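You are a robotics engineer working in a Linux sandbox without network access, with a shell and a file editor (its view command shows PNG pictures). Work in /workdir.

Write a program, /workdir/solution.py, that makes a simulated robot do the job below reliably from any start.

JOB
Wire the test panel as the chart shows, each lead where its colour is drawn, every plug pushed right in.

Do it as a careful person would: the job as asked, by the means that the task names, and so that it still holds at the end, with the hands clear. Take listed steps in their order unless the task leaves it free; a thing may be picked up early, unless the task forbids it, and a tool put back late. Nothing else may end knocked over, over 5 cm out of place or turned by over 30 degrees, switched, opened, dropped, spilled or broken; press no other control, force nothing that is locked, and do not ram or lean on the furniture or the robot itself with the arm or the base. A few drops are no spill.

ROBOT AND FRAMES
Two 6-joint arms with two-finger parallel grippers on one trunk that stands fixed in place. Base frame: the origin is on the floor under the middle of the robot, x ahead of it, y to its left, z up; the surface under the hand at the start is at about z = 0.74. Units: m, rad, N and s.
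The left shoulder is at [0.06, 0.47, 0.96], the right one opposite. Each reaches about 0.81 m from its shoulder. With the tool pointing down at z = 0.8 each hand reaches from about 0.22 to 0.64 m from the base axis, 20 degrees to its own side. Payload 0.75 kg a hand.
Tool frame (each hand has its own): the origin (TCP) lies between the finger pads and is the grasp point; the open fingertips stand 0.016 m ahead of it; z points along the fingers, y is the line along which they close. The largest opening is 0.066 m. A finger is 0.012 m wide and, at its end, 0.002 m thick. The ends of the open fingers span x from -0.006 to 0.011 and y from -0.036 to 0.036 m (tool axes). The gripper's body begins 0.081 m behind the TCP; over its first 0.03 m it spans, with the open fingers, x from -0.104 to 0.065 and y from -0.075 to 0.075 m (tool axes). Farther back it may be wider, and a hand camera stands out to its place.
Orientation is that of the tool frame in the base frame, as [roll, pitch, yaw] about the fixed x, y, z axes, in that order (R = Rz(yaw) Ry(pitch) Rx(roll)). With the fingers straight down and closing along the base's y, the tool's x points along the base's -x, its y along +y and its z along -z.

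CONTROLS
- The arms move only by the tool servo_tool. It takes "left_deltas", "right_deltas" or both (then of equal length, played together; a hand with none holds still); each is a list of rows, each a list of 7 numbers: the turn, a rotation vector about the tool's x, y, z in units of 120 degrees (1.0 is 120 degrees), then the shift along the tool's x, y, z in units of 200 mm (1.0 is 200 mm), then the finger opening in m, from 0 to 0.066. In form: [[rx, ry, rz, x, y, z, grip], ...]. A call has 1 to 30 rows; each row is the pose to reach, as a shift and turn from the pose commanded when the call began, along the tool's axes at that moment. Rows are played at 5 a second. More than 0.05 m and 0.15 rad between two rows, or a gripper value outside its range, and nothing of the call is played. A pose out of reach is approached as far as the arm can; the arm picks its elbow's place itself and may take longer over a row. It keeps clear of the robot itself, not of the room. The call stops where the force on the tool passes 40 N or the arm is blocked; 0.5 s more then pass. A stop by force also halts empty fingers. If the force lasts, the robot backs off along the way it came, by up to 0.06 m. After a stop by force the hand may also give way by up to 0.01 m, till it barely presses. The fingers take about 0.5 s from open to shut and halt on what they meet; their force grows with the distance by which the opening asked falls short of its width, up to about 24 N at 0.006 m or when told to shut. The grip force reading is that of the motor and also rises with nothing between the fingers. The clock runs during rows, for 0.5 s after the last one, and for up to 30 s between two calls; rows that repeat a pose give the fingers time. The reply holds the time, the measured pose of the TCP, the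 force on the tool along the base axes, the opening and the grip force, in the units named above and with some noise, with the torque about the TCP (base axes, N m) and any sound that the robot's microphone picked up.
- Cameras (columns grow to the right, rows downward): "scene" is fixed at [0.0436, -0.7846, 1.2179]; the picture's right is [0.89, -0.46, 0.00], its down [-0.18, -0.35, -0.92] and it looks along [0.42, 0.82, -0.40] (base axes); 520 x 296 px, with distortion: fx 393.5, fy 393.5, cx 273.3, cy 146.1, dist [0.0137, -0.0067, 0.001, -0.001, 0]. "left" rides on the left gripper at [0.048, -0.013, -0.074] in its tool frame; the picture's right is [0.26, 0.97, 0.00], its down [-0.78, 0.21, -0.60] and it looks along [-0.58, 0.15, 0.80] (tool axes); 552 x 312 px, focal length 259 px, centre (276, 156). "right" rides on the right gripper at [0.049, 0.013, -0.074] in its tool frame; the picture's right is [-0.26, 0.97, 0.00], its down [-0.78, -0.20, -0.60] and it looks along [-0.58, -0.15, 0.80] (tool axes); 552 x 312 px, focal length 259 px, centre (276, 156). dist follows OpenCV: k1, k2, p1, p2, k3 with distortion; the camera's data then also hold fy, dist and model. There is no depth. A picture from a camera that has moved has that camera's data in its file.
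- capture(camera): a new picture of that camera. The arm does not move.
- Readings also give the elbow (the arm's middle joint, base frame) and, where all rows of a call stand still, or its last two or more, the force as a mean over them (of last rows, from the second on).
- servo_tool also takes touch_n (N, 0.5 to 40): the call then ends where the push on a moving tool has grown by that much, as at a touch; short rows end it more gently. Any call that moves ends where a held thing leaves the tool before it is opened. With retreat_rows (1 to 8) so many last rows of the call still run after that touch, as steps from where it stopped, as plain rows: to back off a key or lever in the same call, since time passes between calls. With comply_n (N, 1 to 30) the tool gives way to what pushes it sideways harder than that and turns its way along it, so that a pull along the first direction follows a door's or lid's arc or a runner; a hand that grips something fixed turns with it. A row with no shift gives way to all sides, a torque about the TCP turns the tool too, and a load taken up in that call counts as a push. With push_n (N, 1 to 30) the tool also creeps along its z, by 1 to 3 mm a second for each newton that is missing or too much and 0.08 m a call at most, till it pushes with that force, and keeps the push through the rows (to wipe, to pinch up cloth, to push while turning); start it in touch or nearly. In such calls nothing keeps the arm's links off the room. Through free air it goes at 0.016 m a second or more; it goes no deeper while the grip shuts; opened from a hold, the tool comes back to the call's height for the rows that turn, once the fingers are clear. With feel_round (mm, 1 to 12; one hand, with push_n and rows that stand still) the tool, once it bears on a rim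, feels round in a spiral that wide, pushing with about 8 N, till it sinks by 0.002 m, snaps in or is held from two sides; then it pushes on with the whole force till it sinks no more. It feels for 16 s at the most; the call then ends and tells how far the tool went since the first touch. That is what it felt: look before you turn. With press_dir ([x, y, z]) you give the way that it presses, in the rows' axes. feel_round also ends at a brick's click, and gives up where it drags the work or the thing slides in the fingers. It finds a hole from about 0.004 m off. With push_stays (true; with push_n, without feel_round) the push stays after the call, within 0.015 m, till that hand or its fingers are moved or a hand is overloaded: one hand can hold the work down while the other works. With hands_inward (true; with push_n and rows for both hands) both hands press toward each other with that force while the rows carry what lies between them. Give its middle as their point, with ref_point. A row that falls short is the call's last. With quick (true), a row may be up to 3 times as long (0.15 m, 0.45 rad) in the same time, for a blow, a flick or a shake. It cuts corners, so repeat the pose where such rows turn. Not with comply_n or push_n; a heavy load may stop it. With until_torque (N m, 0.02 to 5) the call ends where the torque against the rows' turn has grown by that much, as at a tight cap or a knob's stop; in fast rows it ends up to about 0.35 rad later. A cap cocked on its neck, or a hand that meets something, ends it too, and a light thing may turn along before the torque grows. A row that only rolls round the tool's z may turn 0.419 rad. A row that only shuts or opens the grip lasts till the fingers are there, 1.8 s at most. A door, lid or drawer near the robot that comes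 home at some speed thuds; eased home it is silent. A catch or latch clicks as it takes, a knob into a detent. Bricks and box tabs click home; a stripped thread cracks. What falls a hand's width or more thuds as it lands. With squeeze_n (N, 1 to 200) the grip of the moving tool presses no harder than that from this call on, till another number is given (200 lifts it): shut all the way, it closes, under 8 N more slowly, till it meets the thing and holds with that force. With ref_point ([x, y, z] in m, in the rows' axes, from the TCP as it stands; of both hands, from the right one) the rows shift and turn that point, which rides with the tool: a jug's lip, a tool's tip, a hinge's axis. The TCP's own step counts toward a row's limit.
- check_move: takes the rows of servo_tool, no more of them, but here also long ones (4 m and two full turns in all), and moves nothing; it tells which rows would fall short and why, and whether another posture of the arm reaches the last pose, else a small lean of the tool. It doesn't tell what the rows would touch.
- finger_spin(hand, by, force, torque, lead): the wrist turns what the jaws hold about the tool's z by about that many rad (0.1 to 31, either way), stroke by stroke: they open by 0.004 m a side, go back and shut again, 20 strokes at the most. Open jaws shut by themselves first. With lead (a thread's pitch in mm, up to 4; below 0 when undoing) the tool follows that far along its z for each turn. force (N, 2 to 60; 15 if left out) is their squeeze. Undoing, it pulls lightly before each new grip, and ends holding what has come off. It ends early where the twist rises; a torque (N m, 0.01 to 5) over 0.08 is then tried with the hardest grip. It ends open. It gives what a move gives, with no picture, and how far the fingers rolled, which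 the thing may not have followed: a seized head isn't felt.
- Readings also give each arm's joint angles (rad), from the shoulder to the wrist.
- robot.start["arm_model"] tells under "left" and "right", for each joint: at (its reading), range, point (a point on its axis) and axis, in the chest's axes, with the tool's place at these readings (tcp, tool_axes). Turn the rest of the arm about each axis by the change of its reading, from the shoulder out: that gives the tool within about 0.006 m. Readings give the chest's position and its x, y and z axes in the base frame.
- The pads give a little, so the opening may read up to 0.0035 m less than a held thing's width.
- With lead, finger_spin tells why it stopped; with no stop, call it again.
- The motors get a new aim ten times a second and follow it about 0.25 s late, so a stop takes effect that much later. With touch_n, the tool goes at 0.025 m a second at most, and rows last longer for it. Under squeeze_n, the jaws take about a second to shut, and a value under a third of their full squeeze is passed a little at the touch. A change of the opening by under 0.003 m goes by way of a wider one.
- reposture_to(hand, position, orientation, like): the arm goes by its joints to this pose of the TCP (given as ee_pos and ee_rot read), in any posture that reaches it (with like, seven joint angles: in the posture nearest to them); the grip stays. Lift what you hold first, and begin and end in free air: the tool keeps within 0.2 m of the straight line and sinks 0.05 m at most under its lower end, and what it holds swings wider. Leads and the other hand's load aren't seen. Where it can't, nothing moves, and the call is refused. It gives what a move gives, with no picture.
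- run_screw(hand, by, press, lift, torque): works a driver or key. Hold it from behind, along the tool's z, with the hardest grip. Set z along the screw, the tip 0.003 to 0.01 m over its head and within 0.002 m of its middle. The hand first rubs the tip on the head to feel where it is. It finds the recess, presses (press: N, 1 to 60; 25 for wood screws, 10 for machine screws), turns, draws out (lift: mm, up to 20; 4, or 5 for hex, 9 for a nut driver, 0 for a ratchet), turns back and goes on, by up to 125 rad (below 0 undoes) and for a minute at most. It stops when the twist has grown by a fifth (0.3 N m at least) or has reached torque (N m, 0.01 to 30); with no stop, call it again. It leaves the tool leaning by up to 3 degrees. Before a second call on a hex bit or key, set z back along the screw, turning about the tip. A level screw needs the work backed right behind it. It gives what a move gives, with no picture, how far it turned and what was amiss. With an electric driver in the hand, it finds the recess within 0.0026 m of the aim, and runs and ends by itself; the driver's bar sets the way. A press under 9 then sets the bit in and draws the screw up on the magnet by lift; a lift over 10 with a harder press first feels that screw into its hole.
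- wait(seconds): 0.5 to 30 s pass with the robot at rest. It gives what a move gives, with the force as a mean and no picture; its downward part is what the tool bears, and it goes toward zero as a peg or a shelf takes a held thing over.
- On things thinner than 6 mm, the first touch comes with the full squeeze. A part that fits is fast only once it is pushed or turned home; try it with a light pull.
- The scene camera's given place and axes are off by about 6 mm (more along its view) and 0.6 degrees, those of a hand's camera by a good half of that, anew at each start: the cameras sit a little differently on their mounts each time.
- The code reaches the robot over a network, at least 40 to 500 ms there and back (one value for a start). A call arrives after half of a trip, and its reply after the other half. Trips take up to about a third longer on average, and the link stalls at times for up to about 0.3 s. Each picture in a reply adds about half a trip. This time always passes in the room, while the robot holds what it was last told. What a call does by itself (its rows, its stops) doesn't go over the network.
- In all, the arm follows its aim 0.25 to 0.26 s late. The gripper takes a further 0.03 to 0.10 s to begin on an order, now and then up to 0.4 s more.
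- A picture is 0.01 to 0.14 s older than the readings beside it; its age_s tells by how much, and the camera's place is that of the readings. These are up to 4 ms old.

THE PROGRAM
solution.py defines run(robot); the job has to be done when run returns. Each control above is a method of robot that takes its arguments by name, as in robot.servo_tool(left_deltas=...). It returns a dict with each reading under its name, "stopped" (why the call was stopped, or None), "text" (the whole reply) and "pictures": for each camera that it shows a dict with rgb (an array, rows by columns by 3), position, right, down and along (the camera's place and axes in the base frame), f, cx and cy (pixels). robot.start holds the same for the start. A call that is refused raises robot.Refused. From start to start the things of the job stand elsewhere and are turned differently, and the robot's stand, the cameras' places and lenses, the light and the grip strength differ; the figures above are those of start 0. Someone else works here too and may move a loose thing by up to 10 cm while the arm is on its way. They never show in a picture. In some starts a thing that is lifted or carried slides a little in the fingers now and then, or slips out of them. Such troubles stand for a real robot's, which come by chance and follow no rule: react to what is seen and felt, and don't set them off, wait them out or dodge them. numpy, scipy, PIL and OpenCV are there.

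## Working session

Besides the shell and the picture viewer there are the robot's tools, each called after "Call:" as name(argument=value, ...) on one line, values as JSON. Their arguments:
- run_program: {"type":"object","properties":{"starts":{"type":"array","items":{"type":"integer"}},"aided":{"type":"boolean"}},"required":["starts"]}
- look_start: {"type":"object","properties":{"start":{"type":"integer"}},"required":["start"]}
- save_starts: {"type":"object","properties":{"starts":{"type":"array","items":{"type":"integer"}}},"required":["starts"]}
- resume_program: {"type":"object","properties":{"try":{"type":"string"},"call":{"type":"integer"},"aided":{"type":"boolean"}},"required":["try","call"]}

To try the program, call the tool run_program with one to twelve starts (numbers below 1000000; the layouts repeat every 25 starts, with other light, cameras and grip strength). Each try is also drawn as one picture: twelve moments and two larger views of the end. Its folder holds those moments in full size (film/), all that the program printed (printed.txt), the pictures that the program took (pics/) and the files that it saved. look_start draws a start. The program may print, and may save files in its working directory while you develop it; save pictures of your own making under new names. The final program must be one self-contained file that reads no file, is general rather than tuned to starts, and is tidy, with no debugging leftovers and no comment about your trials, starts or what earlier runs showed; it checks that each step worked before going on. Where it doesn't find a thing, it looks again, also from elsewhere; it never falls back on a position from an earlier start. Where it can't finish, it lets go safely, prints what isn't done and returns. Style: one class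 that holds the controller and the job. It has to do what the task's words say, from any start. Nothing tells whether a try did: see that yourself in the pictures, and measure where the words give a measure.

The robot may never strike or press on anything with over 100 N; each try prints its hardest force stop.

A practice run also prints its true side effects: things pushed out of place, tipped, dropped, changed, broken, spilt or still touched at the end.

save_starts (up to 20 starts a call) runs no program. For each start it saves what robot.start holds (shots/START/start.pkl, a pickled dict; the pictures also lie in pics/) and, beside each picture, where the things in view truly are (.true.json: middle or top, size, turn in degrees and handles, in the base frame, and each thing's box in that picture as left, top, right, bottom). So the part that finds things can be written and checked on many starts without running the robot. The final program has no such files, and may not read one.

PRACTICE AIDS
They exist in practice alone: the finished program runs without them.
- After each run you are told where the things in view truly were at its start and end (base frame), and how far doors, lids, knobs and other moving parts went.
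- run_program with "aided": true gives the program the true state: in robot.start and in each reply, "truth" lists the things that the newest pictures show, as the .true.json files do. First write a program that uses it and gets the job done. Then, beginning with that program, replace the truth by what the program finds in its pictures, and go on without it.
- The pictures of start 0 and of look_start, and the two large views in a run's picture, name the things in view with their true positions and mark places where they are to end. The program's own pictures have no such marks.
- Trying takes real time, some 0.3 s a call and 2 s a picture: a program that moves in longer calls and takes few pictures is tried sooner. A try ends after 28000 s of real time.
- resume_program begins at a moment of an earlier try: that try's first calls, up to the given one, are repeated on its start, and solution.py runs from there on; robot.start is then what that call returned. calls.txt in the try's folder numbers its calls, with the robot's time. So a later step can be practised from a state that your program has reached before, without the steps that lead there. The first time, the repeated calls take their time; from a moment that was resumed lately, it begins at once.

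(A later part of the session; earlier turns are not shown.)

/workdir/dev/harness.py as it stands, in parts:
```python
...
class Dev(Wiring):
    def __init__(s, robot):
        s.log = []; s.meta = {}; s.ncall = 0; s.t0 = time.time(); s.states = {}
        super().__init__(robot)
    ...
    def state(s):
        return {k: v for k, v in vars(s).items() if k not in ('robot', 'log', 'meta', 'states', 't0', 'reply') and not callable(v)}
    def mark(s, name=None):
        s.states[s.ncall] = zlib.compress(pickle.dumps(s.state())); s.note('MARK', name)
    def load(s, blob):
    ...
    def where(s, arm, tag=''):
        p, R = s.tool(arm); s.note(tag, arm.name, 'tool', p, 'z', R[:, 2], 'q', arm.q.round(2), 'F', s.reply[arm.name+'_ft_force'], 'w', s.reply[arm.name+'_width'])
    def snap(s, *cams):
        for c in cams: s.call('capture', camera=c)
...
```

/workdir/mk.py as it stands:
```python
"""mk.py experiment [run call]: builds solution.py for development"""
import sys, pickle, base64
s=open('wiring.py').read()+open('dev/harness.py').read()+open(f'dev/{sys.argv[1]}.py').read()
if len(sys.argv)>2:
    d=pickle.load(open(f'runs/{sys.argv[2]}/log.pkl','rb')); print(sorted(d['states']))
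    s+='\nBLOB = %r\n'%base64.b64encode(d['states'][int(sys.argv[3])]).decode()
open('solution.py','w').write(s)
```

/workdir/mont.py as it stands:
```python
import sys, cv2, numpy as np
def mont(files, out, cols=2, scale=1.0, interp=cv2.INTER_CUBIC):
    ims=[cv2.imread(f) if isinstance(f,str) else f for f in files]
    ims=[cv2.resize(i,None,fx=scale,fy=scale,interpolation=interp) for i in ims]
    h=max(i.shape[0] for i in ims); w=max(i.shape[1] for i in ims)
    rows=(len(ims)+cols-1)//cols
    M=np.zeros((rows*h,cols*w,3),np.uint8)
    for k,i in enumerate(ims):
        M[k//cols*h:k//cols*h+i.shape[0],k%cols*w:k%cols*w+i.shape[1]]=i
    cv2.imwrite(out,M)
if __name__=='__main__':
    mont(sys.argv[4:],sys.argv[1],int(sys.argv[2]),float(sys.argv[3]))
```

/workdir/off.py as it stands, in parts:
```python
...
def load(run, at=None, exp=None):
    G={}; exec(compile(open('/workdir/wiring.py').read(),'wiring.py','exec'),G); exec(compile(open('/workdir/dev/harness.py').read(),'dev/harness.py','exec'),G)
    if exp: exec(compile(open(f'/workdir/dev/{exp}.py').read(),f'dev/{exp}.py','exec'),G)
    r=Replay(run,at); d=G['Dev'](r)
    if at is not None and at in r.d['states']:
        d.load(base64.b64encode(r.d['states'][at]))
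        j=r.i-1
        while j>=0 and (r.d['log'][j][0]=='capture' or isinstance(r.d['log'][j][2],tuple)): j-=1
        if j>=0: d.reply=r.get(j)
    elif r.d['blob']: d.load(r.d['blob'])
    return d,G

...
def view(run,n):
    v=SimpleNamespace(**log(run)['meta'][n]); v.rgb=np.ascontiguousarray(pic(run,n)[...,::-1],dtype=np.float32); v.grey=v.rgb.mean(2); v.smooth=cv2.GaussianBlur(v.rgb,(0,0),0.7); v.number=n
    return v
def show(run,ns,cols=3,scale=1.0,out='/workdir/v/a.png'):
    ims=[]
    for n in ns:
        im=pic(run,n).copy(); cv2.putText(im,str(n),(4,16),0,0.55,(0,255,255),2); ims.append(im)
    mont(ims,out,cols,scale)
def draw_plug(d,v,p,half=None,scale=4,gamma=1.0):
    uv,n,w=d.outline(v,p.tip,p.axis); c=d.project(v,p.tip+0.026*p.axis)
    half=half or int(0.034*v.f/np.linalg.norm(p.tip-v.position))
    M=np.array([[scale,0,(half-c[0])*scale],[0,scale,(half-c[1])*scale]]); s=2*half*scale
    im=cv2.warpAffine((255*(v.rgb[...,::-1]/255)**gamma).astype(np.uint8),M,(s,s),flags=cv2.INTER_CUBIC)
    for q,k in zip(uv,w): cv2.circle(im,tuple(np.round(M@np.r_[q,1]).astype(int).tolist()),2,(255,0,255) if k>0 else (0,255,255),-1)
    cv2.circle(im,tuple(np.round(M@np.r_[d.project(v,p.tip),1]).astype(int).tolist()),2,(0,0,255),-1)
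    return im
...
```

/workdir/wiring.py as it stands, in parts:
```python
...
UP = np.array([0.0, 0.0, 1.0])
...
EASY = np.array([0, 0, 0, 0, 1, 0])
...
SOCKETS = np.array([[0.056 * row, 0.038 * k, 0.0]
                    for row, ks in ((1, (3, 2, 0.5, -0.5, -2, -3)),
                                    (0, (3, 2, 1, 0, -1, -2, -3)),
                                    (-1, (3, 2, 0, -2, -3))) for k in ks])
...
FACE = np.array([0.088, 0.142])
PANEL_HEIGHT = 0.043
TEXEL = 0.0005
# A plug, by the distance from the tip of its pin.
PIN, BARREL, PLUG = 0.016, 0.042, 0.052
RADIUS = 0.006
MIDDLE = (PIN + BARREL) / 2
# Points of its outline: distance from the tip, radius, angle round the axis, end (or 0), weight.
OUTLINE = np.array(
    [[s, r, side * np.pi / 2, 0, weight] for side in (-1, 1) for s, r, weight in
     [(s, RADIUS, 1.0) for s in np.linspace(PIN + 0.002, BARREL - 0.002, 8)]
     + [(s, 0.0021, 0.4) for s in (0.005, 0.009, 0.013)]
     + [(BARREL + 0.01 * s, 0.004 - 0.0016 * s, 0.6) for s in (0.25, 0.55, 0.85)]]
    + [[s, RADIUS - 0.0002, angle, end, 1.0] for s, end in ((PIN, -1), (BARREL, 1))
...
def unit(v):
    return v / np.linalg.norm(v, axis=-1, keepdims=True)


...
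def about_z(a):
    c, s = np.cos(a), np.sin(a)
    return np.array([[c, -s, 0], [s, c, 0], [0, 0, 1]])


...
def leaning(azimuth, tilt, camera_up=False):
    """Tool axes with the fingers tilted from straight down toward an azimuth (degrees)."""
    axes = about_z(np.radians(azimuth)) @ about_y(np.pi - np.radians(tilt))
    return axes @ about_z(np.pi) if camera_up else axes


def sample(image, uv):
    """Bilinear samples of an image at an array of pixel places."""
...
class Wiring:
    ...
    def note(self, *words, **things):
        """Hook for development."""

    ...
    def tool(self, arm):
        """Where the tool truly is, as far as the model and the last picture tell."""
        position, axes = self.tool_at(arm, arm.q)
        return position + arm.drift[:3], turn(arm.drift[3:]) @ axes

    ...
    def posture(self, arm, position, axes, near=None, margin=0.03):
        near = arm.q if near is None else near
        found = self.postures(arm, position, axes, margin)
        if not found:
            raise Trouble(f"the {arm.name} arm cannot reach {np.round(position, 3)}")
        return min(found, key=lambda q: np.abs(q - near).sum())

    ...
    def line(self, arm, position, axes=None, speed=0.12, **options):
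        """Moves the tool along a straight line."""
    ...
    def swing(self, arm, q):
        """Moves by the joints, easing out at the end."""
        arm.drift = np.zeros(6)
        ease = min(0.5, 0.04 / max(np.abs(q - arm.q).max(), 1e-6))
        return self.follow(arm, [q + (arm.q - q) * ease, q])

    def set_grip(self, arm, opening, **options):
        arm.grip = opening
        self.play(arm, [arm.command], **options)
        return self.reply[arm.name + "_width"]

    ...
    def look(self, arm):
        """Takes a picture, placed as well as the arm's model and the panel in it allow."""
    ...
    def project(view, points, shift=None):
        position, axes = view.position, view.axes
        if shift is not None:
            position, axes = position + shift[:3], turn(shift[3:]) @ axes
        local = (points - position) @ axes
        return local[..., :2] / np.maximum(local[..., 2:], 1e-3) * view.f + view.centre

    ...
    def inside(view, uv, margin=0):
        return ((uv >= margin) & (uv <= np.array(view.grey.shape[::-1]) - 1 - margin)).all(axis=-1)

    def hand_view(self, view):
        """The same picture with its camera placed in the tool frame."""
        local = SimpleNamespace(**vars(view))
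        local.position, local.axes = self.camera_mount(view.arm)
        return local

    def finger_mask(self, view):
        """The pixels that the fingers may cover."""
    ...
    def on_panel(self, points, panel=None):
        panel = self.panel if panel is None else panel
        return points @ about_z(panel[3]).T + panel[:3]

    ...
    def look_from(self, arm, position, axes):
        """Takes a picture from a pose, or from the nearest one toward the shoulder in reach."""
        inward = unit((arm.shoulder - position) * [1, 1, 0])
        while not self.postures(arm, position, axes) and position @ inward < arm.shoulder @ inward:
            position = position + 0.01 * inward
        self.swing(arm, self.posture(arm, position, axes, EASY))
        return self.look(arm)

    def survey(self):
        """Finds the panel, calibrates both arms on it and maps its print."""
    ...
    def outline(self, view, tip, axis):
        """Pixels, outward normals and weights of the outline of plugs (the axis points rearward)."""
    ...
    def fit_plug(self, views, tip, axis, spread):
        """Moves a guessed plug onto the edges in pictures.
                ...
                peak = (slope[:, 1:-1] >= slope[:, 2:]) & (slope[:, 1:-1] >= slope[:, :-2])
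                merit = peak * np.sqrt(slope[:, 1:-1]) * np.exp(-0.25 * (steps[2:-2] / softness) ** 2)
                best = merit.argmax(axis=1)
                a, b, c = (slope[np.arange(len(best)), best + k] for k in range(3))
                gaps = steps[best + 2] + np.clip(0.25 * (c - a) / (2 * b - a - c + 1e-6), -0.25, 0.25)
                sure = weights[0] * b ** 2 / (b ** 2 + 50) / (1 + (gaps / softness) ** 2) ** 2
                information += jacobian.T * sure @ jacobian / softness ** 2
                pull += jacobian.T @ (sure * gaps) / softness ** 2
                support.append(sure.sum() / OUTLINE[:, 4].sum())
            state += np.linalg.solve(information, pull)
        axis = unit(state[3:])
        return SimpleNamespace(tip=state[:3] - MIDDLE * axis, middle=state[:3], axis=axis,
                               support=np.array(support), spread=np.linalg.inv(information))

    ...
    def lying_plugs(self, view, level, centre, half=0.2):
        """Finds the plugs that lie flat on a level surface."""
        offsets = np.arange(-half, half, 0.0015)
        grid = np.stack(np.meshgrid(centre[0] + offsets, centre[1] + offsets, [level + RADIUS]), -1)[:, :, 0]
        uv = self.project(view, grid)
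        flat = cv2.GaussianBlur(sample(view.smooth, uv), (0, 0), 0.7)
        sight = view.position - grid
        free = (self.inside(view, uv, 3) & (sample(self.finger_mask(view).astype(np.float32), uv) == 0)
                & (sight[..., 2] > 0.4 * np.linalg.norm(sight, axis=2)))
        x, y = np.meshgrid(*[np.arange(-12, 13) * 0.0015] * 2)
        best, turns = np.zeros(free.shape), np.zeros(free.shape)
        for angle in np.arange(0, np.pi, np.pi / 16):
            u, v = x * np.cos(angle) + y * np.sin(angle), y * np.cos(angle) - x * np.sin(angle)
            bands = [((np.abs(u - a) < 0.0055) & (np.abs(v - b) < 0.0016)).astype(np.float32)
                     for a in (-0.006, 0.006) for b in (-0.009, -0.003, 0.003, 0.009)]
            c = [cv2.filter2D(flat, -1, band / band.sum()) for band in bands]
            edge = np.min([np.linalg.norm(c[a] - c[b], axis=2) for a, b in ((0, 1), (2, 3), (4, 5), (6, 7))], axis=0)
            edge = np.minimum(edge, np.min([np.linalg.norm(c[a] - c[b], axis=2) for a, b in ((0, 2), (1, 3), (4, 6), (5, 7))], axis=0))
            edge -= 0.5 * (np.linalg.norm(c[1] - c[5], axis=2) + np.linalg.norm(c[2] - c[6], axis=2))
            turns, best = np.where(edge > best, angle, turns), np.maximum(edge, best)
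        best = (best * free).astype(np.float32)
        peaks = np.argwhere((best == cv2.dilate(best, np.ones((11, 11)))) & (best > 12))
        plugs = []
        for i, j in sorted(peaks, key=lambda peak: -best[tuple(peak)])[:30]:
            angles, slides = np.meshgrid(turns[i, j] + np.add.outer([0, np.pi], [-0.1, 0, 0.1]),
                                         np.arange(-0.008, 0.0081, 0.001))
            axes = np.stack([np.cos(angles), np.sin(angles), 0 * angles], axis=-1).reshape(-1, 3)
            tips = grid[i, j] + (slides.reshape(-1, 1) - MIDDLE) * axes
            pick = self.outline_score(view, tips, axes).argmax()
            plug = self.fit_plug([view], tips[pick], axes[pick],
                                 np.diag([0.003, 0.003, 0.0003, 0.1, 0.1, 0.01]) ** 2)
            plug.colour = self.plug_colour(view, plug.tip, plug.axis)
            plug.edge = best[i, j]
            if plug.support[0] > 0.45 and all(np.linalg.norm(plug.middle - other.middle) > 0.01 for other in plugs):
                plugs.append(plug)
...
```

View /workdir/v/a.png

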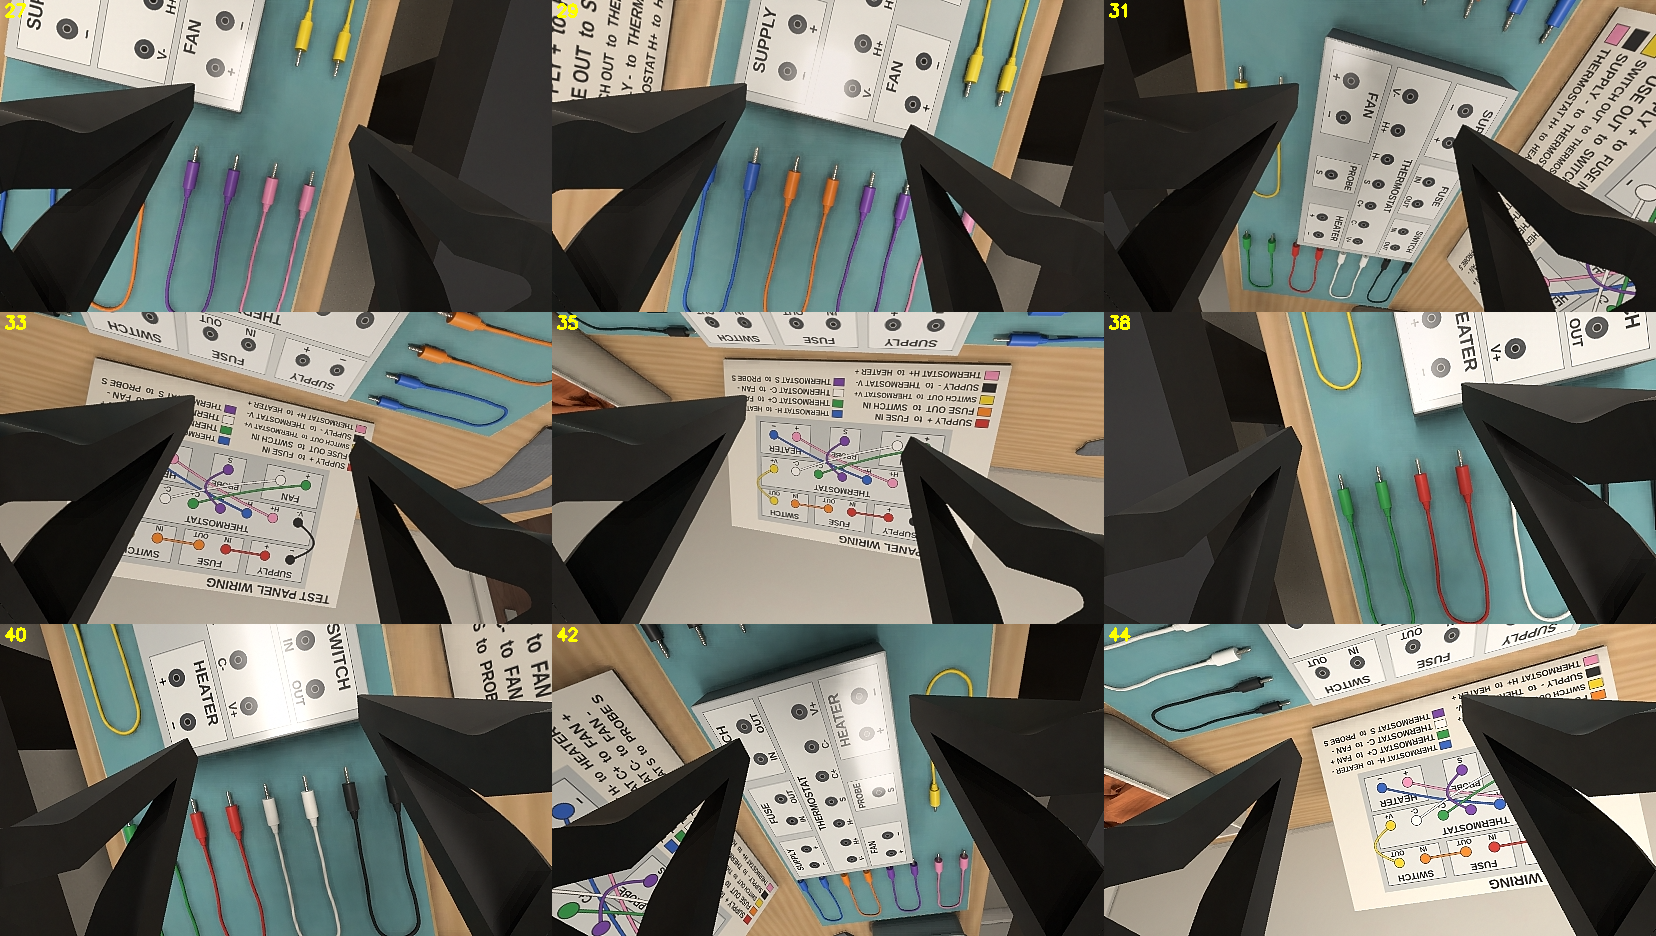

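View /workdir/v/b.png

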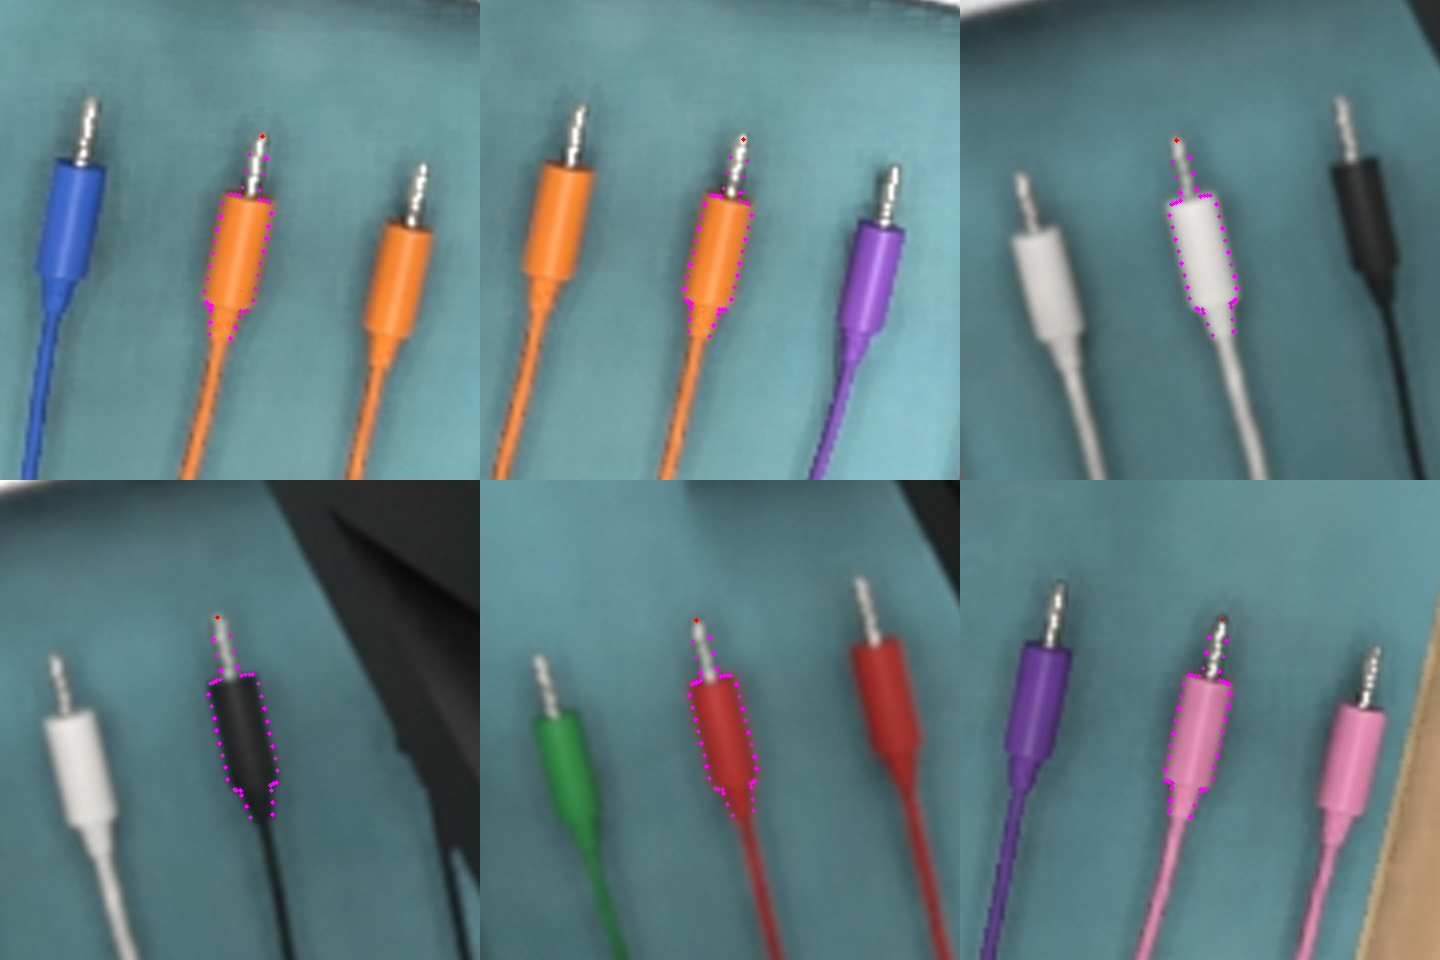

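```bash
cd /workdir && python - <<'E'
s=open('wiring.py').read()
a=s.index("        offsets = np.arange(-half, half, 0.0015)")
b=s.index("        plugs = []\n        for i, j in sorted(peaks")
new='''        offsets = np.arange(-half, half, 0.0015)
        grid = np.stack(np.meshgrid(centre[0] + offsets, centre[1] + offsets, [level + RADIUS]), -1)[:, :, 0]
        uv = self.project(view, grid)
        flat = cv2.GaussianBlur(sample(view.smooth, uv), (0, 0), 0.7)
        sight = view.position - grid
        free = (self.inside(view, uv, 3) & (sample(self.finger_mask(view).astype(np.float32), uv) == 0)
                & (sight[..., 2] > 0.4 * np.linalg.norm(sight, axis=2)))
        size = len(offsets)
        best, turns = np.zeros(free.shape), np.zeros(free.shape)
        for angle in np.arange(0, np.pi, np.pi / 16):
            spin = cv2.getRotationMatrix2D((size / 2, size / 2), np.degrees(angle), 1)
            bands = cv2.blur(cv2.warpAffine(flat, spin, (size, size)), (7, 1))

            def step(a, b):
                gap = np.roll(bands, a, (0, 1)) - np.roll(bands, b, (0, 1))
                return np.sqrt(np.einsum("ijk,ijk->ij", gap, gap))

            edge = np.minimum(step((2, 0), (6, 0)), step((-2, 0), (-6, 0)))
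            edge = np.minimum(edge, np.minimum(step((-2, 0), (6, 0)), step((2, 0), (-6, 0))))
            edge = np.minimum(np.roll(edge, 4, 1), np.roll(edge, -4, 1)) - 0.5 * step((0, 4), (0, -4))
            edge = cv2.warpAffine(edge, spin, (size, size), flags=cv2.WARP_INVERSE_MAP | cv2.INTER_LINEAR)
            turns, best = np.where(edge > best, angle, turns), np.maximum(edge, best)
        best = (best * free).astype(np.float32)
        peaks = np.argwhere((best == cv2.dilate(best, np.ones((11, 11)))) & (best > 10))
'''
s=s[:a]+new+s[b:]
s=s.replace("RADIUS = 0.006\n","RADIUS = 0.0055\n").replace("0.004 - 0.0016 * s","0.0035 - 0.0013 * s").replace("(s, 0.0021, 0.4)","(s, 0.0019, 0.4)")
s=s.replace("                support.append(sure.sum() / OUTLINE[:, 4].sum())\n","                support.append(sure.sum() / OUTLINE[:, 4].sum())\n                self.last_gaps = gaps, sure\n")
open('wiring.py','w').write(s)
E
cat > dev/t2.py <<'E'
import sys,time; sys.path.insert(0,'/workdir')
from off import *
d,G=load('011_start0',25)
V=pickle.load(open('v/views11.pkl','rb'))
R=[];W=[]
for run,(panel,vs) in V.items():
  for k in (0,1,5,6):
    v=vs[k]; t=time.time(); ps=d.lying_plugs(v,panel[2]-.0423,v.position); print(run,k,round(time.time()-t,1),[(int(p.edge),p.support.round(2)[0].item(),int(p.axis[1].round())) for p in ps])
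    for p in ps:
        d.fit_plug([v],p.tip,p.axis,np.diag([0.003, 0.003, 0.0003, 0.1, 0.1, 0.01]) ** 2)
        g,w=d.last_gaps
        if p.support[0]>.6: R.append(g*((p.middle-v.position)@v.axes[:,2])/v.f*1000); W.append(w>0.1)
R=np.array(R);W=np.array(W)
for o,r,w in zip(G['OUTLINE'],R.T,W.T):
    if o[2]>0: print(o, np.median(r[w]).round(2), r[w].std().round(2), w.mean().round(2))
E
python dev/t2.py
```

```text
011_start0 0 0.5 [(155, 0.49, -1), (149, 0.51, 1), (127, 0.75, 1), (110, 0.8, 1), (57, 0.54, 1), (51, 0.46, 1), (49, 0.51, 1)]
011_start0 1 0.5 [(159, 0.52, -1), (145, 0.64, 1), (137, 0.71, 1)]
011_start0 5 0.5 [(94, 0.51, -1), (88, 0.54, -1), (50, 0.53, 1), (36, 0.45, -1)]
011_start0 6 0.5 [(173, 0.62, -1), (152, 0.59, -1), (98, 0.46, -1), (98, 0.69, -1), (80, 0.63, -1), (64, 0.47, 1)]
011_start7 0 0.5 [(144, 0.54, -1), (137, 0.54, -1), (116, 0.81, 1), (104, 0.79, 1), (61, 0.46, -1), (54, 0.5, 1), (46, 0.53, 1)]
011_start7 1 0.5 [(142, 0.55, -1), (119, 0.74, 1), (116, 0.65, 1)]
011_start7 5 0.5 [(101, 0.47, -1), (92, 0.59, 1)]
011_start7 6 0.5 [(188, 0.7, -1), (149, 0.67, -1), (108, 0.62, -1), (105, 0.75, -1), (97, 0.47, -1)]
011_start21 0 0.5 [(159, 0.58, -1), (158, 0.59, -1), (136, 0.75, 1), (118, 0.76, 1), (61, 0.56, 1), (58, 0.58, 1)]
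011_start21 1 0.5 [(151, 0.55, -1), (136, 0.67, 1), (128, 0.62, 1), (72, 0.53, 1), (67, 0.55, 1)]
011_start21 5 0.5 [(102, 0.45, -1), (97, 0.47, -1), (65, 0.47, -1), (42, 0.5, -1)]
011_start21 6 0.5 [(168, 0.68, -1), (131, 0.61, -1), (93, 0.63, -1), (83, 0.57, -1), (61, 0.48, 1)]
[0.018  0.0055 1.5708 0.     1.    ] 0.13 0.19 1.0
[0.0211 0.0055 1.5708 0.     1.    ] 0.2 0.21 1.0
[0.0243 0.0055 1.5708 0.     1.    ] 0.19 0.2 1.0
[0.0274 0.0055 1.5708 0.     1.    ] 0.18 0.2 1.0
[0.0306 0.0055 1.5708 0.     1.    ] 0.25 0.19 1.0
[0.0337 0.0055 1.5708 0.     1.    ] 0.19 0.2 1.0
[0.0369 0.0055 1.5708 0.     1.    ] 0.15 0.18 1.0
[0.04   0.0055 1.5708 0.     1.    ] 0.11 0.19 1.0
[0.005  0.0019 1.5708 0.     0.4   ] -0.39 0.24 0.36
[0.009  0.0019 1.5708 0.     0.4   ] -0.31 0.31 0.23
[0.013  0.0019 1.5708 0.     0.4   ] -0.16 0.29 0.32
[0.0445 0.0032 1.5708 0.     0.6   ] 0.07 0.25 1.0
[0.0475 0.0028 1.5708 0.     0.6   ] -0.01 0.16 1.0
[0.0505 0.0024 1.5708 0.     0.6   ] -0.14 0.17 1.0
[ 0.016   0.0053  0.65   -1.      1.    ] -0.19 0.32 0.95
[ 0.016   0.0053  0.85   -1.      1.    ] -0.0 0.26 0.95
[ 0.016   0.0053  1.05   -1.      1.    ] 0.09 0.24 0.91
[0.042  0.0053 0.65   1.     1.    ] 0.06 0.28 0.95
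[0.042  0.0053 0.85   1.     1.    ] 0.02 0.2 1.0
[0.042  0.0053 1.05   1.     1.    ] -0.06 0.2 1.0
[ 0.016   0.0053  0.45   -1.      0.7   ] -0.34 0.29 0.95
```

```bash
cd /workdir && sed -i 's/^RADIUS = 0.0055/RADIUS = 0.0056/; s/^PANEL_HEIGHT = 0.043/PANEL_HEIGHT = 0.042/' wiring.py && cat > dev/lib1.py <<'E'
def pick_lying(d, arm, plug, tilt=46, back=0.002):
    az = np.degrees(np.arctan2(-plug.axis[1], -plug.axis[0]))
    R = leaning(az, tilt, True)
    def target(plug, lift):
        return plug.middle + (back-0.003)*plug.axis - RADIUS*UP + lift*UP - R@np.array([-0.0008, 0, 0.0155])
    arm.grip = 0.032
    d.swing(arm, d.posture(arm, target(plug, 0.09), R, EASY))
    for lift in (0.04, 0.016):
        d.line(arm, target(plug, lift), R); v = d.look(arm)
        t, A = d.tool(arm)
        plug = d.fit_plug([v], plug.tip, plug.axis, np.diag([0.003, 0.003, 0.002, 0.1, 0.1, 0.01])**2)
        d.note('plug', plug.middle, plug.axis, plug.support, 'err', 1000*(t-target(plug, lift)))
        R = leaning(np.degrees(np.arctan2(-plug.axis[1], -plug.axis[0])), tilt, True)
    ok = d.line(arm, target(plug, -0.004), R, touch_n=4); t, A = d.tool(arm)
    d.note('touch', ok, 1000*(t-target(plug, 0)))
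    w = d.set_grip(arm, 0.0); t, A = d.tool(arm)
    arm.held = SimpleNamespace(tip=A.T@(plug.tip-t)*[1, 0, 1], axis=unit(A.T@plug.axis*[1, 0, 1]))
    d.note('width', w, 'held', arm.held.tip, arm.held.axis)
    d.line(arm, t+[0, 0, 0.03]); return measure(d, arm, d.look(arm))
def measure(d, arm, v, keep=True):
    h = arm.held
    p = d.fit_plug([d.hand_view(v)], h.tip, h.axis, np.diag([0.002, 0.0005, 0.002, 0.05, 0.02, 0.05])**2)
    d.note('held', 1000*p.tip, np.degrees(np.arctan2(p.axis[0], -p.axis[2])), np.degrees(p.axis[1]), p.support, 'sd', 1000*np.sqrt(np.diag(p.spread))[:3], np.degrees(np.sqrt(np.diag(p.spread)))[3:])
    if keep: arm.held = p
    return p
def upright(arm, az):
    a = arm.held.axis; f = unit(UP - a*a[2])
    w = about_z(np.radians(az))
    return w @ np.array([f, np.cross(a, f), a])
def hover(d, arm, k, az, h):
    R = upright(arm, az)
    return d.on_panel(SOCKETS[k]) + h*UP - R@arm.held.tip, R
def tip_err(d, arm, k):
    t, A = d.tool(arm); return 1000*(t + A@arm.held.tip - d.on_panel(SOCKETS[k]))
def stereo(d, arm, v, w):
    t, A = d.tool(arm); h = arm.held
    p = d.fit_plug([v, w], t+A@h.tip, A@h.axis, np.diag([0.003]*3+[0.1]*3)**2)
    a = A.T@p.axis
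    d.note('stereo', 1000*A.T@(p.tip-t), np.degrees(np.arctan2(a[0], -a[2])), np.degrees(a[1]), p.support, v.fixed, w.fixed)
    return p
E
cat > dev/e7.py <<'E'
def experiment(d):
    d.survey(); d.mark('surveyed')
    L, Rt = d.arms['left'], d.arms['right']
    v = d.look_from(Rt, d.panel[:3] + np.array([-0.14, 0.03, 0.12]), leaning(90, 30, True))
    ps = d.lying_plugs(v, d.panel[2]-PANEL_HEIGHT, v.position)
    for p in ps: d.note(p.middle, p.axis, p.support, p.edge, p.colour)
    ps = [p for p in ps if p.colour[1] > 2*p.colour[2] and p.colour[1] > .75*p.colour[0]]
    p = max(ps, key=lambda p: p.middle[0])
    pick_lying(d, Rt, p); d.mark('picked'); d.where(Rt)
    t, A = d.tool(Rt); d.line(Rt, t+[0, -0.05, 0.12]); measure(d, Rt, d.look(Rt), False)
    d.look_from(L, d.panel[:3] + np.array([-0.04, 0.07, 0.1]), leaning(-80, 20))
    d.swing(Rt, d.posture(Rt, *hover(d, Rt, 5, 20, 0.11), EASY)); d.where(Rt)
    for h in (0.04, 0.012, 0.005):
        d.line(Rt, *hover(d, Rt, 5, 20, h)); v = d.look(Rt); measure(d, Rt, v, False); d.note('tip', tip_err(d, Rt, 5))
        stereo(d, Rt, v, d.look(L))
    d.snap('scene'); d.mark('hover')
E
python - <<'E'
s=open('/workdir/mk.py').read()
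s=s.replace("+open(f'dev/{sys.argv[1]}.py').read()","+open('dev/lib1.py').read()+open(f'dev/{sys.argv[1]}.py').read()")
open('/workdir/mk.py','w').write(s)
s=open('/workdir/off.py').read()
s=s.replace("    if exp: exec(","    exec(compile(open('/workdir/dev/lib1.py').read(),'dev/lib1.py','exec'),G)\n    if exp: exec(")
open('/workdir/off.py','w').write(s)
E
python mk.py e7
```

```text
(no output)
```

Call:
run_program(starts=[0])

```text
start 0: the program ran to its end; ended at 79 s after 51 calls; force stops 0; side effects: none; picture: runs/012_start0/film.png
truly, at the start (base frame, m): red test lead middle [0.37, -0.336, 0.754]; red test plug middle [0.35, -0.24, 0.757], turned -97.0 degrees; red test plug middle [0.39, -0.24, 0.757], turned -86.0 degrees; orange test lead middle [0.45, 0.276, 0.754]; orange test plug middle [0.43, 0.18, 0.757], turned -96.0 degrees; orange test plug middle [0.47, 0.18, 0.757], turned -84.0 degrees; yellow test lead middle [0.292, -0.066, 0.754]; yellow test plug middle [0.272, 0.03, 0.757], turned -72.0 degrees; yellow test plug middle [0.312, 0.03, 0.757], turned -106.0 degrees; black test lead middle [0.53, -0.336, 0.754]; black test plug middle [0.51, -0.24, 0.757], turned -106.0 degrees; black test plug middle [0.55, -0.24, 0.757], turned -57.0 degrees; pink test lead middle [0.29, 0.276, 0.754]; pink test plug middle [0.27, 0.18, 0.757], turned -116.0 degrees; pink test plug middle [0.31, 0.18, 0.757], turned -57.0 degrees; blue test lead middle [0.53, 0.276, 0.754]
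truly, at the end (base frame, m): red test lead middle [0.37, -0.336, 0.754]; red test plug middle [0.35, -0.24, 0.757], turned -97.0 degrees; red test plug middle [0.39, -0.24, 0.757], turned -86.0 degrees; orange test lead middle [0.45, 0.276, 0.754]; yellow test lead middle [0.293, -0.066, 0.754]; yellow test plug middle [0.272, 0.03, 0.757], turned -131.0 degrees; yellow test plug middle [0.312, 0.031, 0.757], turned -18.0 degrees; black test lead middle [0.53, -0.336, 0.754]; black test plug middle [0.51, -0.24, 0.757], turned -106.0 degrees; black test plug middle [0.55, -0.24, 0.757], turned -57.0 degrees; pink test plug middle [0.27, 0.18, 0.757], turned -116.0 degrees; pink test plug middle [0.31, 0.18, 0.757], turned -57.0 degrees; blue test lead middle [0.53, 0.276, 0.754]; green test lead middle [0.29, -0.336, 0.754]; green test plug middle [0.27, -0.24, 0.757], turned -106.0 degrees; green test plug middle [0.31, -0.24, 0.757], turned -58.0 degrees
50    33 [0.274 0.0279 0.7565] [0.0125 -0.9999 0.0014] [0.6541] 131.7 [215.1 187.8 55.5]
  27    50    33 [0.3143 0.0284 0.7565] [0.0133 -0.9999 0.0012] [0.7106] 127.4 [210 183 55]
  30    54    35 plug [0.3141 0.0298 0.7591] [0.0182 -0.9998 0.0015] [0.3874] err [1.025 0.5668 -0.722]
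  32    56    36 plug [0.3141 0.0305 0.76] [0.0163 -0.9999 0.0013] [0.5661] err [1.3 1.8 -0.3]
  33    58    37 REPLY stopped in row 1 (right hand): the force on the tool changed by as much as was asked; the commanded pose now lies on the row's line, as far along as the tool got
  33    58    37 touch False [0.6 0.4 8.9]
  34    59    38 width 0 held [0.0131 -0 0.0388] [-0.6908 -0 -0.723]
  36    60    40 held [12.5 0.2 39] -43.16 -0.2448 [0.1153] sd [0.6584 0.3067 1.436] [2 1.1 1.9]
  36    60    40 MARK picked
  36    60    40  right tool [0.3166 0.0244 0.8085] z [-0.0066 0.7266 -0.687] q [0.9 0.6 1.7 1.5 0.5 1.2] F [3.7, 6.3, -6.3] w 0
  38    63    41 fix right 22 22 [0.6 -1.8 -0.6] [0.1737 0.0951 -0.0656] 0.1039
  38    63    41 held [12.2 0.2 39.5] -42.67 -0.2706 [0.1311] sd [0.7 0.3 1.5] [2 0.9 1.9]
  40    67    44 fix left 46 46 [-0.1257 0.4626 -0.0044] [-0.0025 0.0898 -0.0687] 0.08497
  41    72    46  right tool [0.4807 -0.1452 0.9363] z [0.6425 0.232 -0.7303] q [0.8 0.3 1.8 -0.7 0.5 0.9] F [-5.6, -5.5, 0.6] w 0
  43    73    48 fix right 7 7 [-0.1479 0.5359 -0.1136] [0.0761 0.0041 0.0208] 0.04838
  43    73    48 held [12 0.6 39.6] -42.36 -0.7577 [0.1946] sd [0.7 0.3 1.5] [2 0.8 1.9]
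  43    73    48 tip [-0.3 3.2 38.4]
  44    73    48 fix left 46 46 [0.1441 0.168 -0.1427] [-0.0057 0.1037 -0.0702] 0.1021
  44    73    48 stereo [12.8 2.4 38.1] -42.9 -4.036 [0.2191 0.085] True True
  46    75    50 fix right 15 15 [-0.4612 0.6733 -0.1318] [0.0442 0.0716 -0.0649] 0.08167
  46    75    50 held [12.1 0.5 39.6] -42.66 -0.399 [0.1491] sd [0.5883 0.2488 1.286] [2 0.9 1.9]
  46    75    50 tip [0.3 2.1 11.7]
  47    75    50 fix left 45 45 [0.0243 0.0914 -0.0854] [-0.0018 0.0633 -0.0531] 0.113
  47    75    50 stereo [12.9 2.6 37.8] -43.14 -4.33 [0.2049 0.2002] True True
  49    78    52 fix right 16 16 [-0.2635 0.7479 0.2822] [0.012 0.0669 -0.0788] 0.1041
  49    78    52 held [12.2 0 39.1] -43.01 -0.04509 [0.1294] sd [0.7 0.3 1.5] [2 0.8 1.9]
  49    78    52 tip [0.4 1.9 5.9]
  50    78    52 fix left 45 45 [-0.0554 0.1449 -0.1564] [0.0013 0.0445 -0.0416] 0.1153
  50    78    53 stereo [11.9 2.3 40.1] -42.71 -4.452 [0.1735 0.1542] True True
  51    78    53 MARK hover
```

```bash
cd /workdir && cat > dev/t2.py <<'E'
import sys,time; sys.path.insert(0,'/workdir')
from off import *
run='012_start0'
d,G=load(run,25)
ims=[]
for n in (27,30,32):
    v=view(run,n); ax=np.array([0.013,-1,0.])
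    p=d.fit_plug([v],np.array([0.3141,0.0298,0.7565])-G['MIDDLE']*ax,ax,np.diag([0.003, 0.003, 0.0001, 0.1, 0.1, 0.001]) ** 2)
    g,w=d.last_gaps; print(n,p.middle,p.support,v.fixed,((p.middle-v.position)@v.axes[:,2])); print((g*((p.middle-v.position)@v.axes[:,2])/v.f*1000).round(1))
    ims.append(draw_plug(d,v,p,90,3))
    uv,nn,_=d.outline(v,p.tip,p.axis)
    if n==32:
        for k in (3,17): print(G['sample'](v.rgb,uv[k]+np.arange(-5,6)[:,None]*nn[k]).round().T)
mont(ims,'v/b.png',3,1)
show(run,[27,30,32,46,47,51])
E
python dev/t2.py
```

```text
27 [0.3143 0.0285 0.7565] [0.6832] True 0.24194956724917674
[-0.1  0.   0.2  0.1 -0.   0.  -0.  -0.2 -0.9 -0.8 -0.8  0.2  0.3  0.1  0.1  0.1  0.  -0.1  0.   0.2 -0.  -0.  -0.6 -0.5 -0.7  0.4  0.2  0.   0.1  0.2  0.2  0.3  0.1  0.2  0.7  0.9  0.8  0.4  0.8  0.9  0.2  0.3]
30 [0.3138 0.0314 0.7565] [0.4649] False 0.1393375577285997
[0.1 0.1 0.4 0.2 0.3 0.3 0.4 0.1 0.2 0.1 0.4 0.7 0.6 0.5 0.3 0.3 0.3 0.4 0.5 0.3 0.1 0.3 0.5 0.3 0.3 0.3 0.2 0.1 0.2 0.1 0.1 0.  0.1 0.  0.6 0.4 0.1 0.1 0.5 0.7 0.1 0. ]
32 [0.3137 0.0318 0.7565] [0.3559] False 0.11710307626829929
[ 0.4  0.2  0.3  0.4  0.2  0.2  0.3  0.2  0.1  0.9  0.9  0.7  0.6  0.5  0.2  0.3  0.3  0.4  0.4  0.3  0.3  0.4  0.1  0.2  0.1  0.5  0.5  0.3  0.1 -0.  -0.1  0.1  0.1  0.1  0.7  0.4  0.   0.1  0.5  0.8 -0.  -0.1]
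[[237. 231. 223. 211. 193. 167. 133. 101.  85.  83.  84.]
 [210. 205. 199. 189. 175. 156. 132. 113. 107. 111. 115.]
 [ 46.  45.  45.  46.  51.  60.  71.  84.  99. 112. 120.]]
[[248. 246. 242. 235. 223. 201. 165. 127. 105.  98.  97.]
 [220. 216. 211. 206. 196. 182. 160. 140. 134. 135. 138.]
 [ 48.  45.  45.  48.  59.  79. 100. 117. 131. 141. 146.]]
```

View /workdir/v/a.png

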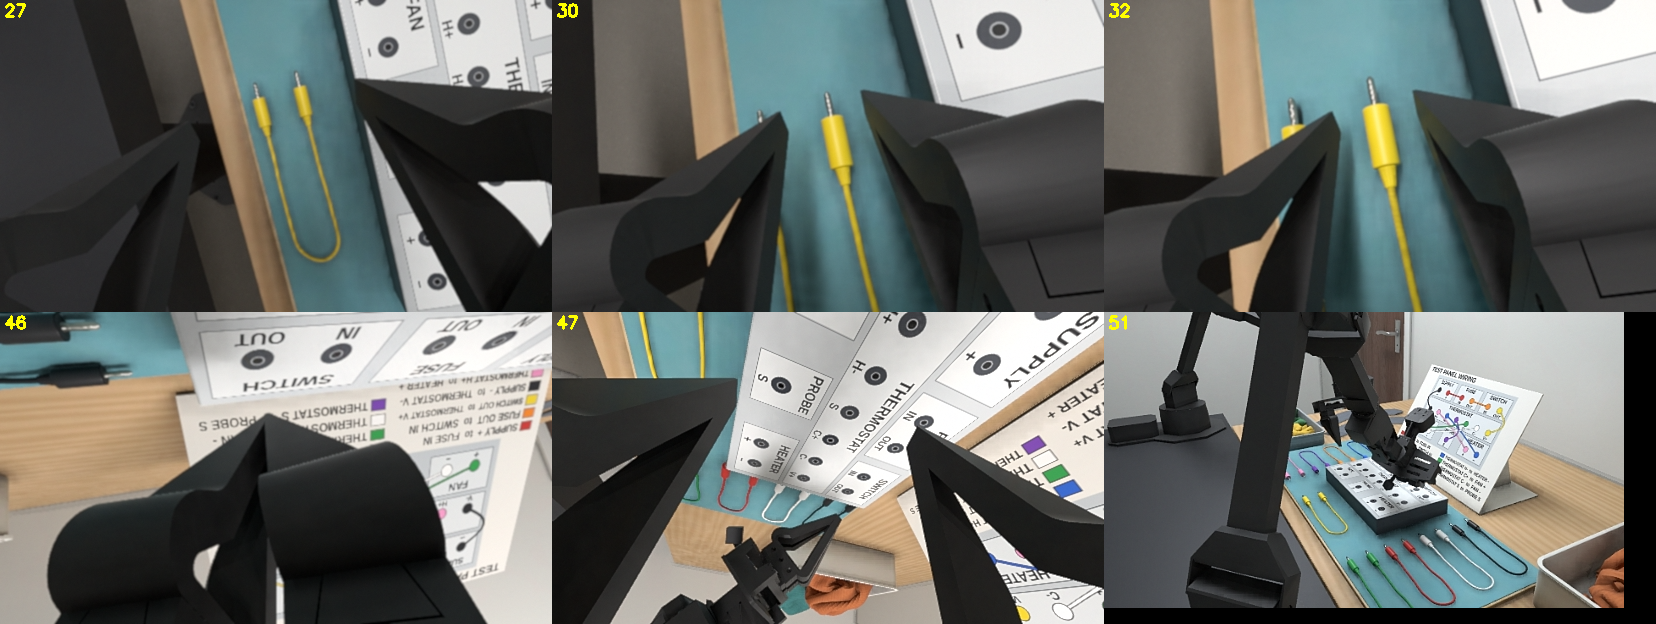

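View /workdir/v/b.png

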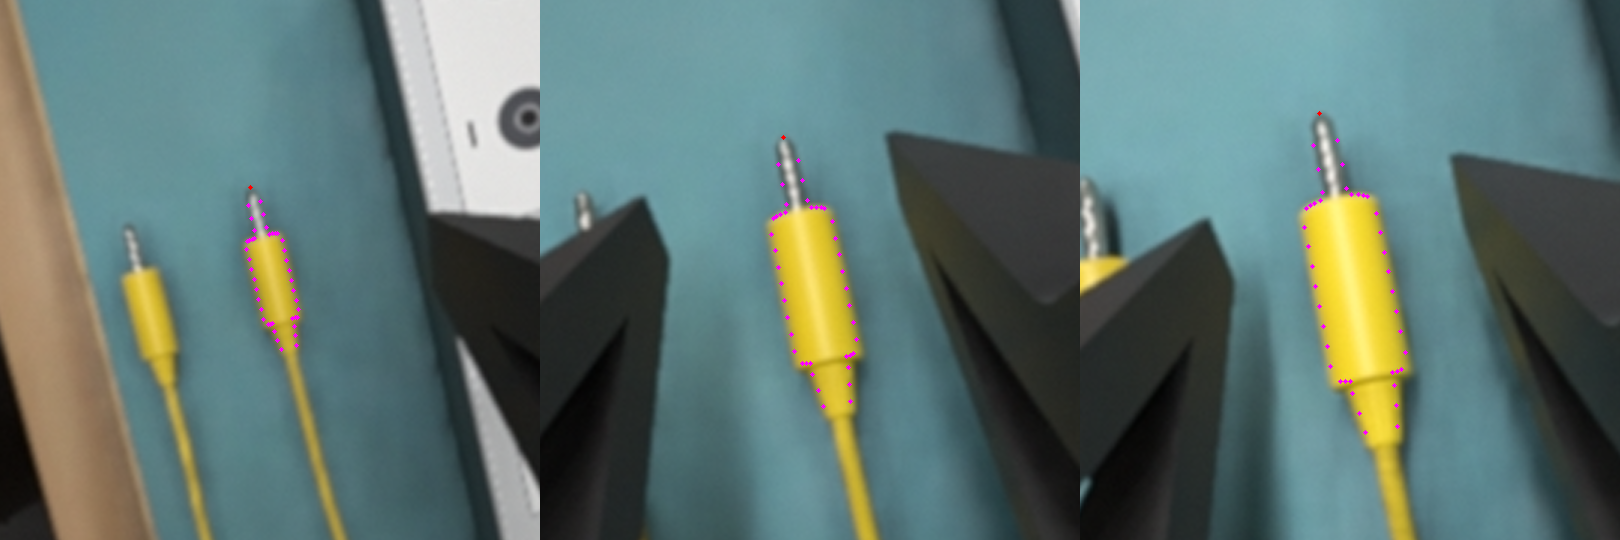

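```bash
cd /workdir && sed -i 's/^RADIUS = 0.0056/RADIUS = 0.0059/; s/^PIN, BARREL, PLUG = 0.016, 0.042, 0.052/PIN, BARREL, PLUG = 0.0155, 0.042, 0.052/; s/0.0035 - 0.0013 \* s/0.0039 - 0.0012 * s/; s/(s, 0.0019, 0.4)/(s, 0.0021, 0.4)/' wiring.py && python - <<'E'
s=open('dev/lib1.py').read()
s=s.replace("d.line(arm, target(plug, -0.004), R, touch_n=4)","d.line(arm, target(plug, -0.003), R, speed=0.05)")
s=s.replace("d.note('touch', ok, 1000*(t-target(plug, 0)))","d.note('touch', ok, 1000*(t-target(plug, 0)), d.reply[arm.name+'_ft_force'])")
open('dev/lib1.py','w').write(s)
s=open('dev/e7.py').read()
s=s.replace("    d.survey(); d.mark('surveyed')\n","    if d.panel is None: d.survey(); d.mark('surveyed')\n")
open('dev/e7.py','w').write(s)
E
python mk.py e7 012_start0 25
```

```text
[25, 36, 51]
```

Call:
resume_program(try="runs/012_start0", call=25)

```text
start 0: the program crashed; ended at 43 s after 0 calls; force stops 0; side effects: none; picture: runs/013_start0/film.png
truly, at the start (base frame, m): red test lead middle [0.37, -0.336, 0.754]; red test plug middle [0.35, -0.24, 0.757], turned -97.0 degrees; red test plug middle [0.39, -0.24, 0.757], turned -86.0 degrees; orange test lead middle [0.45, 0.276, 0.754]; orange test plug middle [0.43, 0.18, 0.757], turned -96.0 degrees; orange test plug middle [0.47, 0.18, 0.757], turned -84.0 degrees; yellow test lead middle [0.292, -0.066, 0.754]; yellow test plug middle [0.272, 0.03, 0.757], turned -72.0 degrees; yellow test plug middle [0.312, 0.03, 0.757], turned -106.0 degrees; black test lead middle [0.53, -0.336, 0.754]; black test plug middle [0.51, -0.24, 0.757], turned -106.0 degrees; black test plug middle [0.55, -0.24, 0.757], turned -57.0 degrees; pink test lead middle [0.29, 0.276, 0.754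]; pink test plug middle [0.27, 0.18, 0.757], turned -116.0 degrees; pink test plug middle [0.31, 0.18, 0.757], turned -57.0 degrees; blue test lead middle [0.53, 0.276, 0.754]
truly, at the end (base frame, m): red test lead middle [0.37, -0.336, 0.754]; red test plug middle [0.35, -0.24, 0.757], turned -97.0 degrees; red test plug middle [0.39, -0.24, 0.757], turned -86.0 degrees; orange test lead middle [0.45, 0.276, 0.754]; orange test plug middle [0.43, 0.18, 0.757], turned -96.0 degrees; orange test plug middle [0.47, 0.18, 0.757], turned -84.0 degrees; yellow test lead middle [0.292, -0.066, 0.754]; yellow test plug middle [0.272, 0.03, 0.757], turned -72.0 degrees; yellow test plug middle [0.312, 0.03, 0.757], turned -106.0 degrees; black test lead middle [0.53, -0.336, 0.754]; black test plug middle [0.51, -0.24, 0.757], turned -106.0 degrees; black test plug middle [0.55, -0.24, 0.757], turned -57.0 degrees; pink test lead middle [0.29, 0.276, 0.754]; pink test plug middle [0.27, 0.18, 0.757], turned -116.0 degrees; pink test plug middle [0.31, 0.18, 0.757], turned -57.0 degrees; blue test lead middle [0.53, 0.276, 0.754]
Traceback (most recent call last):
  File "solution.py", line 815, in run
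    d = Dev(robot)
  File "solution.py", line 783, in __init__
    super().__init__(robot)
    ~~~~~~~~~~~~~~~~^^^^^^^
  File "solution.py", line 96, in __init__
    self.arms = {hand: self.describe_arm(hand) for hand in HANDS}
                       ~~~~~~~~~~~~~~~~~^^^^^^
  File "solution.py", line 121, in describe_arm
    picture = start["pictures"][hand]
              ~~~~~~~~~~~~~~~~~^^^^^^
KeyError: 'left'
```

```bash
cd /workdir && python - <<'E'
s=open('dev/harness.py').read()
s=s.replace("        super().__init__(robot)\n","        if 'left' in robot.start['pictures'] and 'right' in robot.start['pictures'] and 'arm_model' in robot.start: super().__init__(robot)\n        else: s.robot, s.reply = robot, robot.start\n")
s=s.replace("('robot', 'log', 'meta', 'states', 't0', 'reply') and not callable(v)}","('robot', 'log', 'meta', 'states', 't0') and not callable(v)}")
s=s.replace("s.states[s.ncall] = zlib.compress(pickle.dumps(s.state()))","s.states[s.ncall] = zlib.compress(pickle.dumps({**s.state(), 'reply': {**s.reply, 'pictures': {}}}))")
open('dev/harness.py','w').write(s)
E
python mk.py e7 012_start0 25
```

```text
[25, 36, 51]
```

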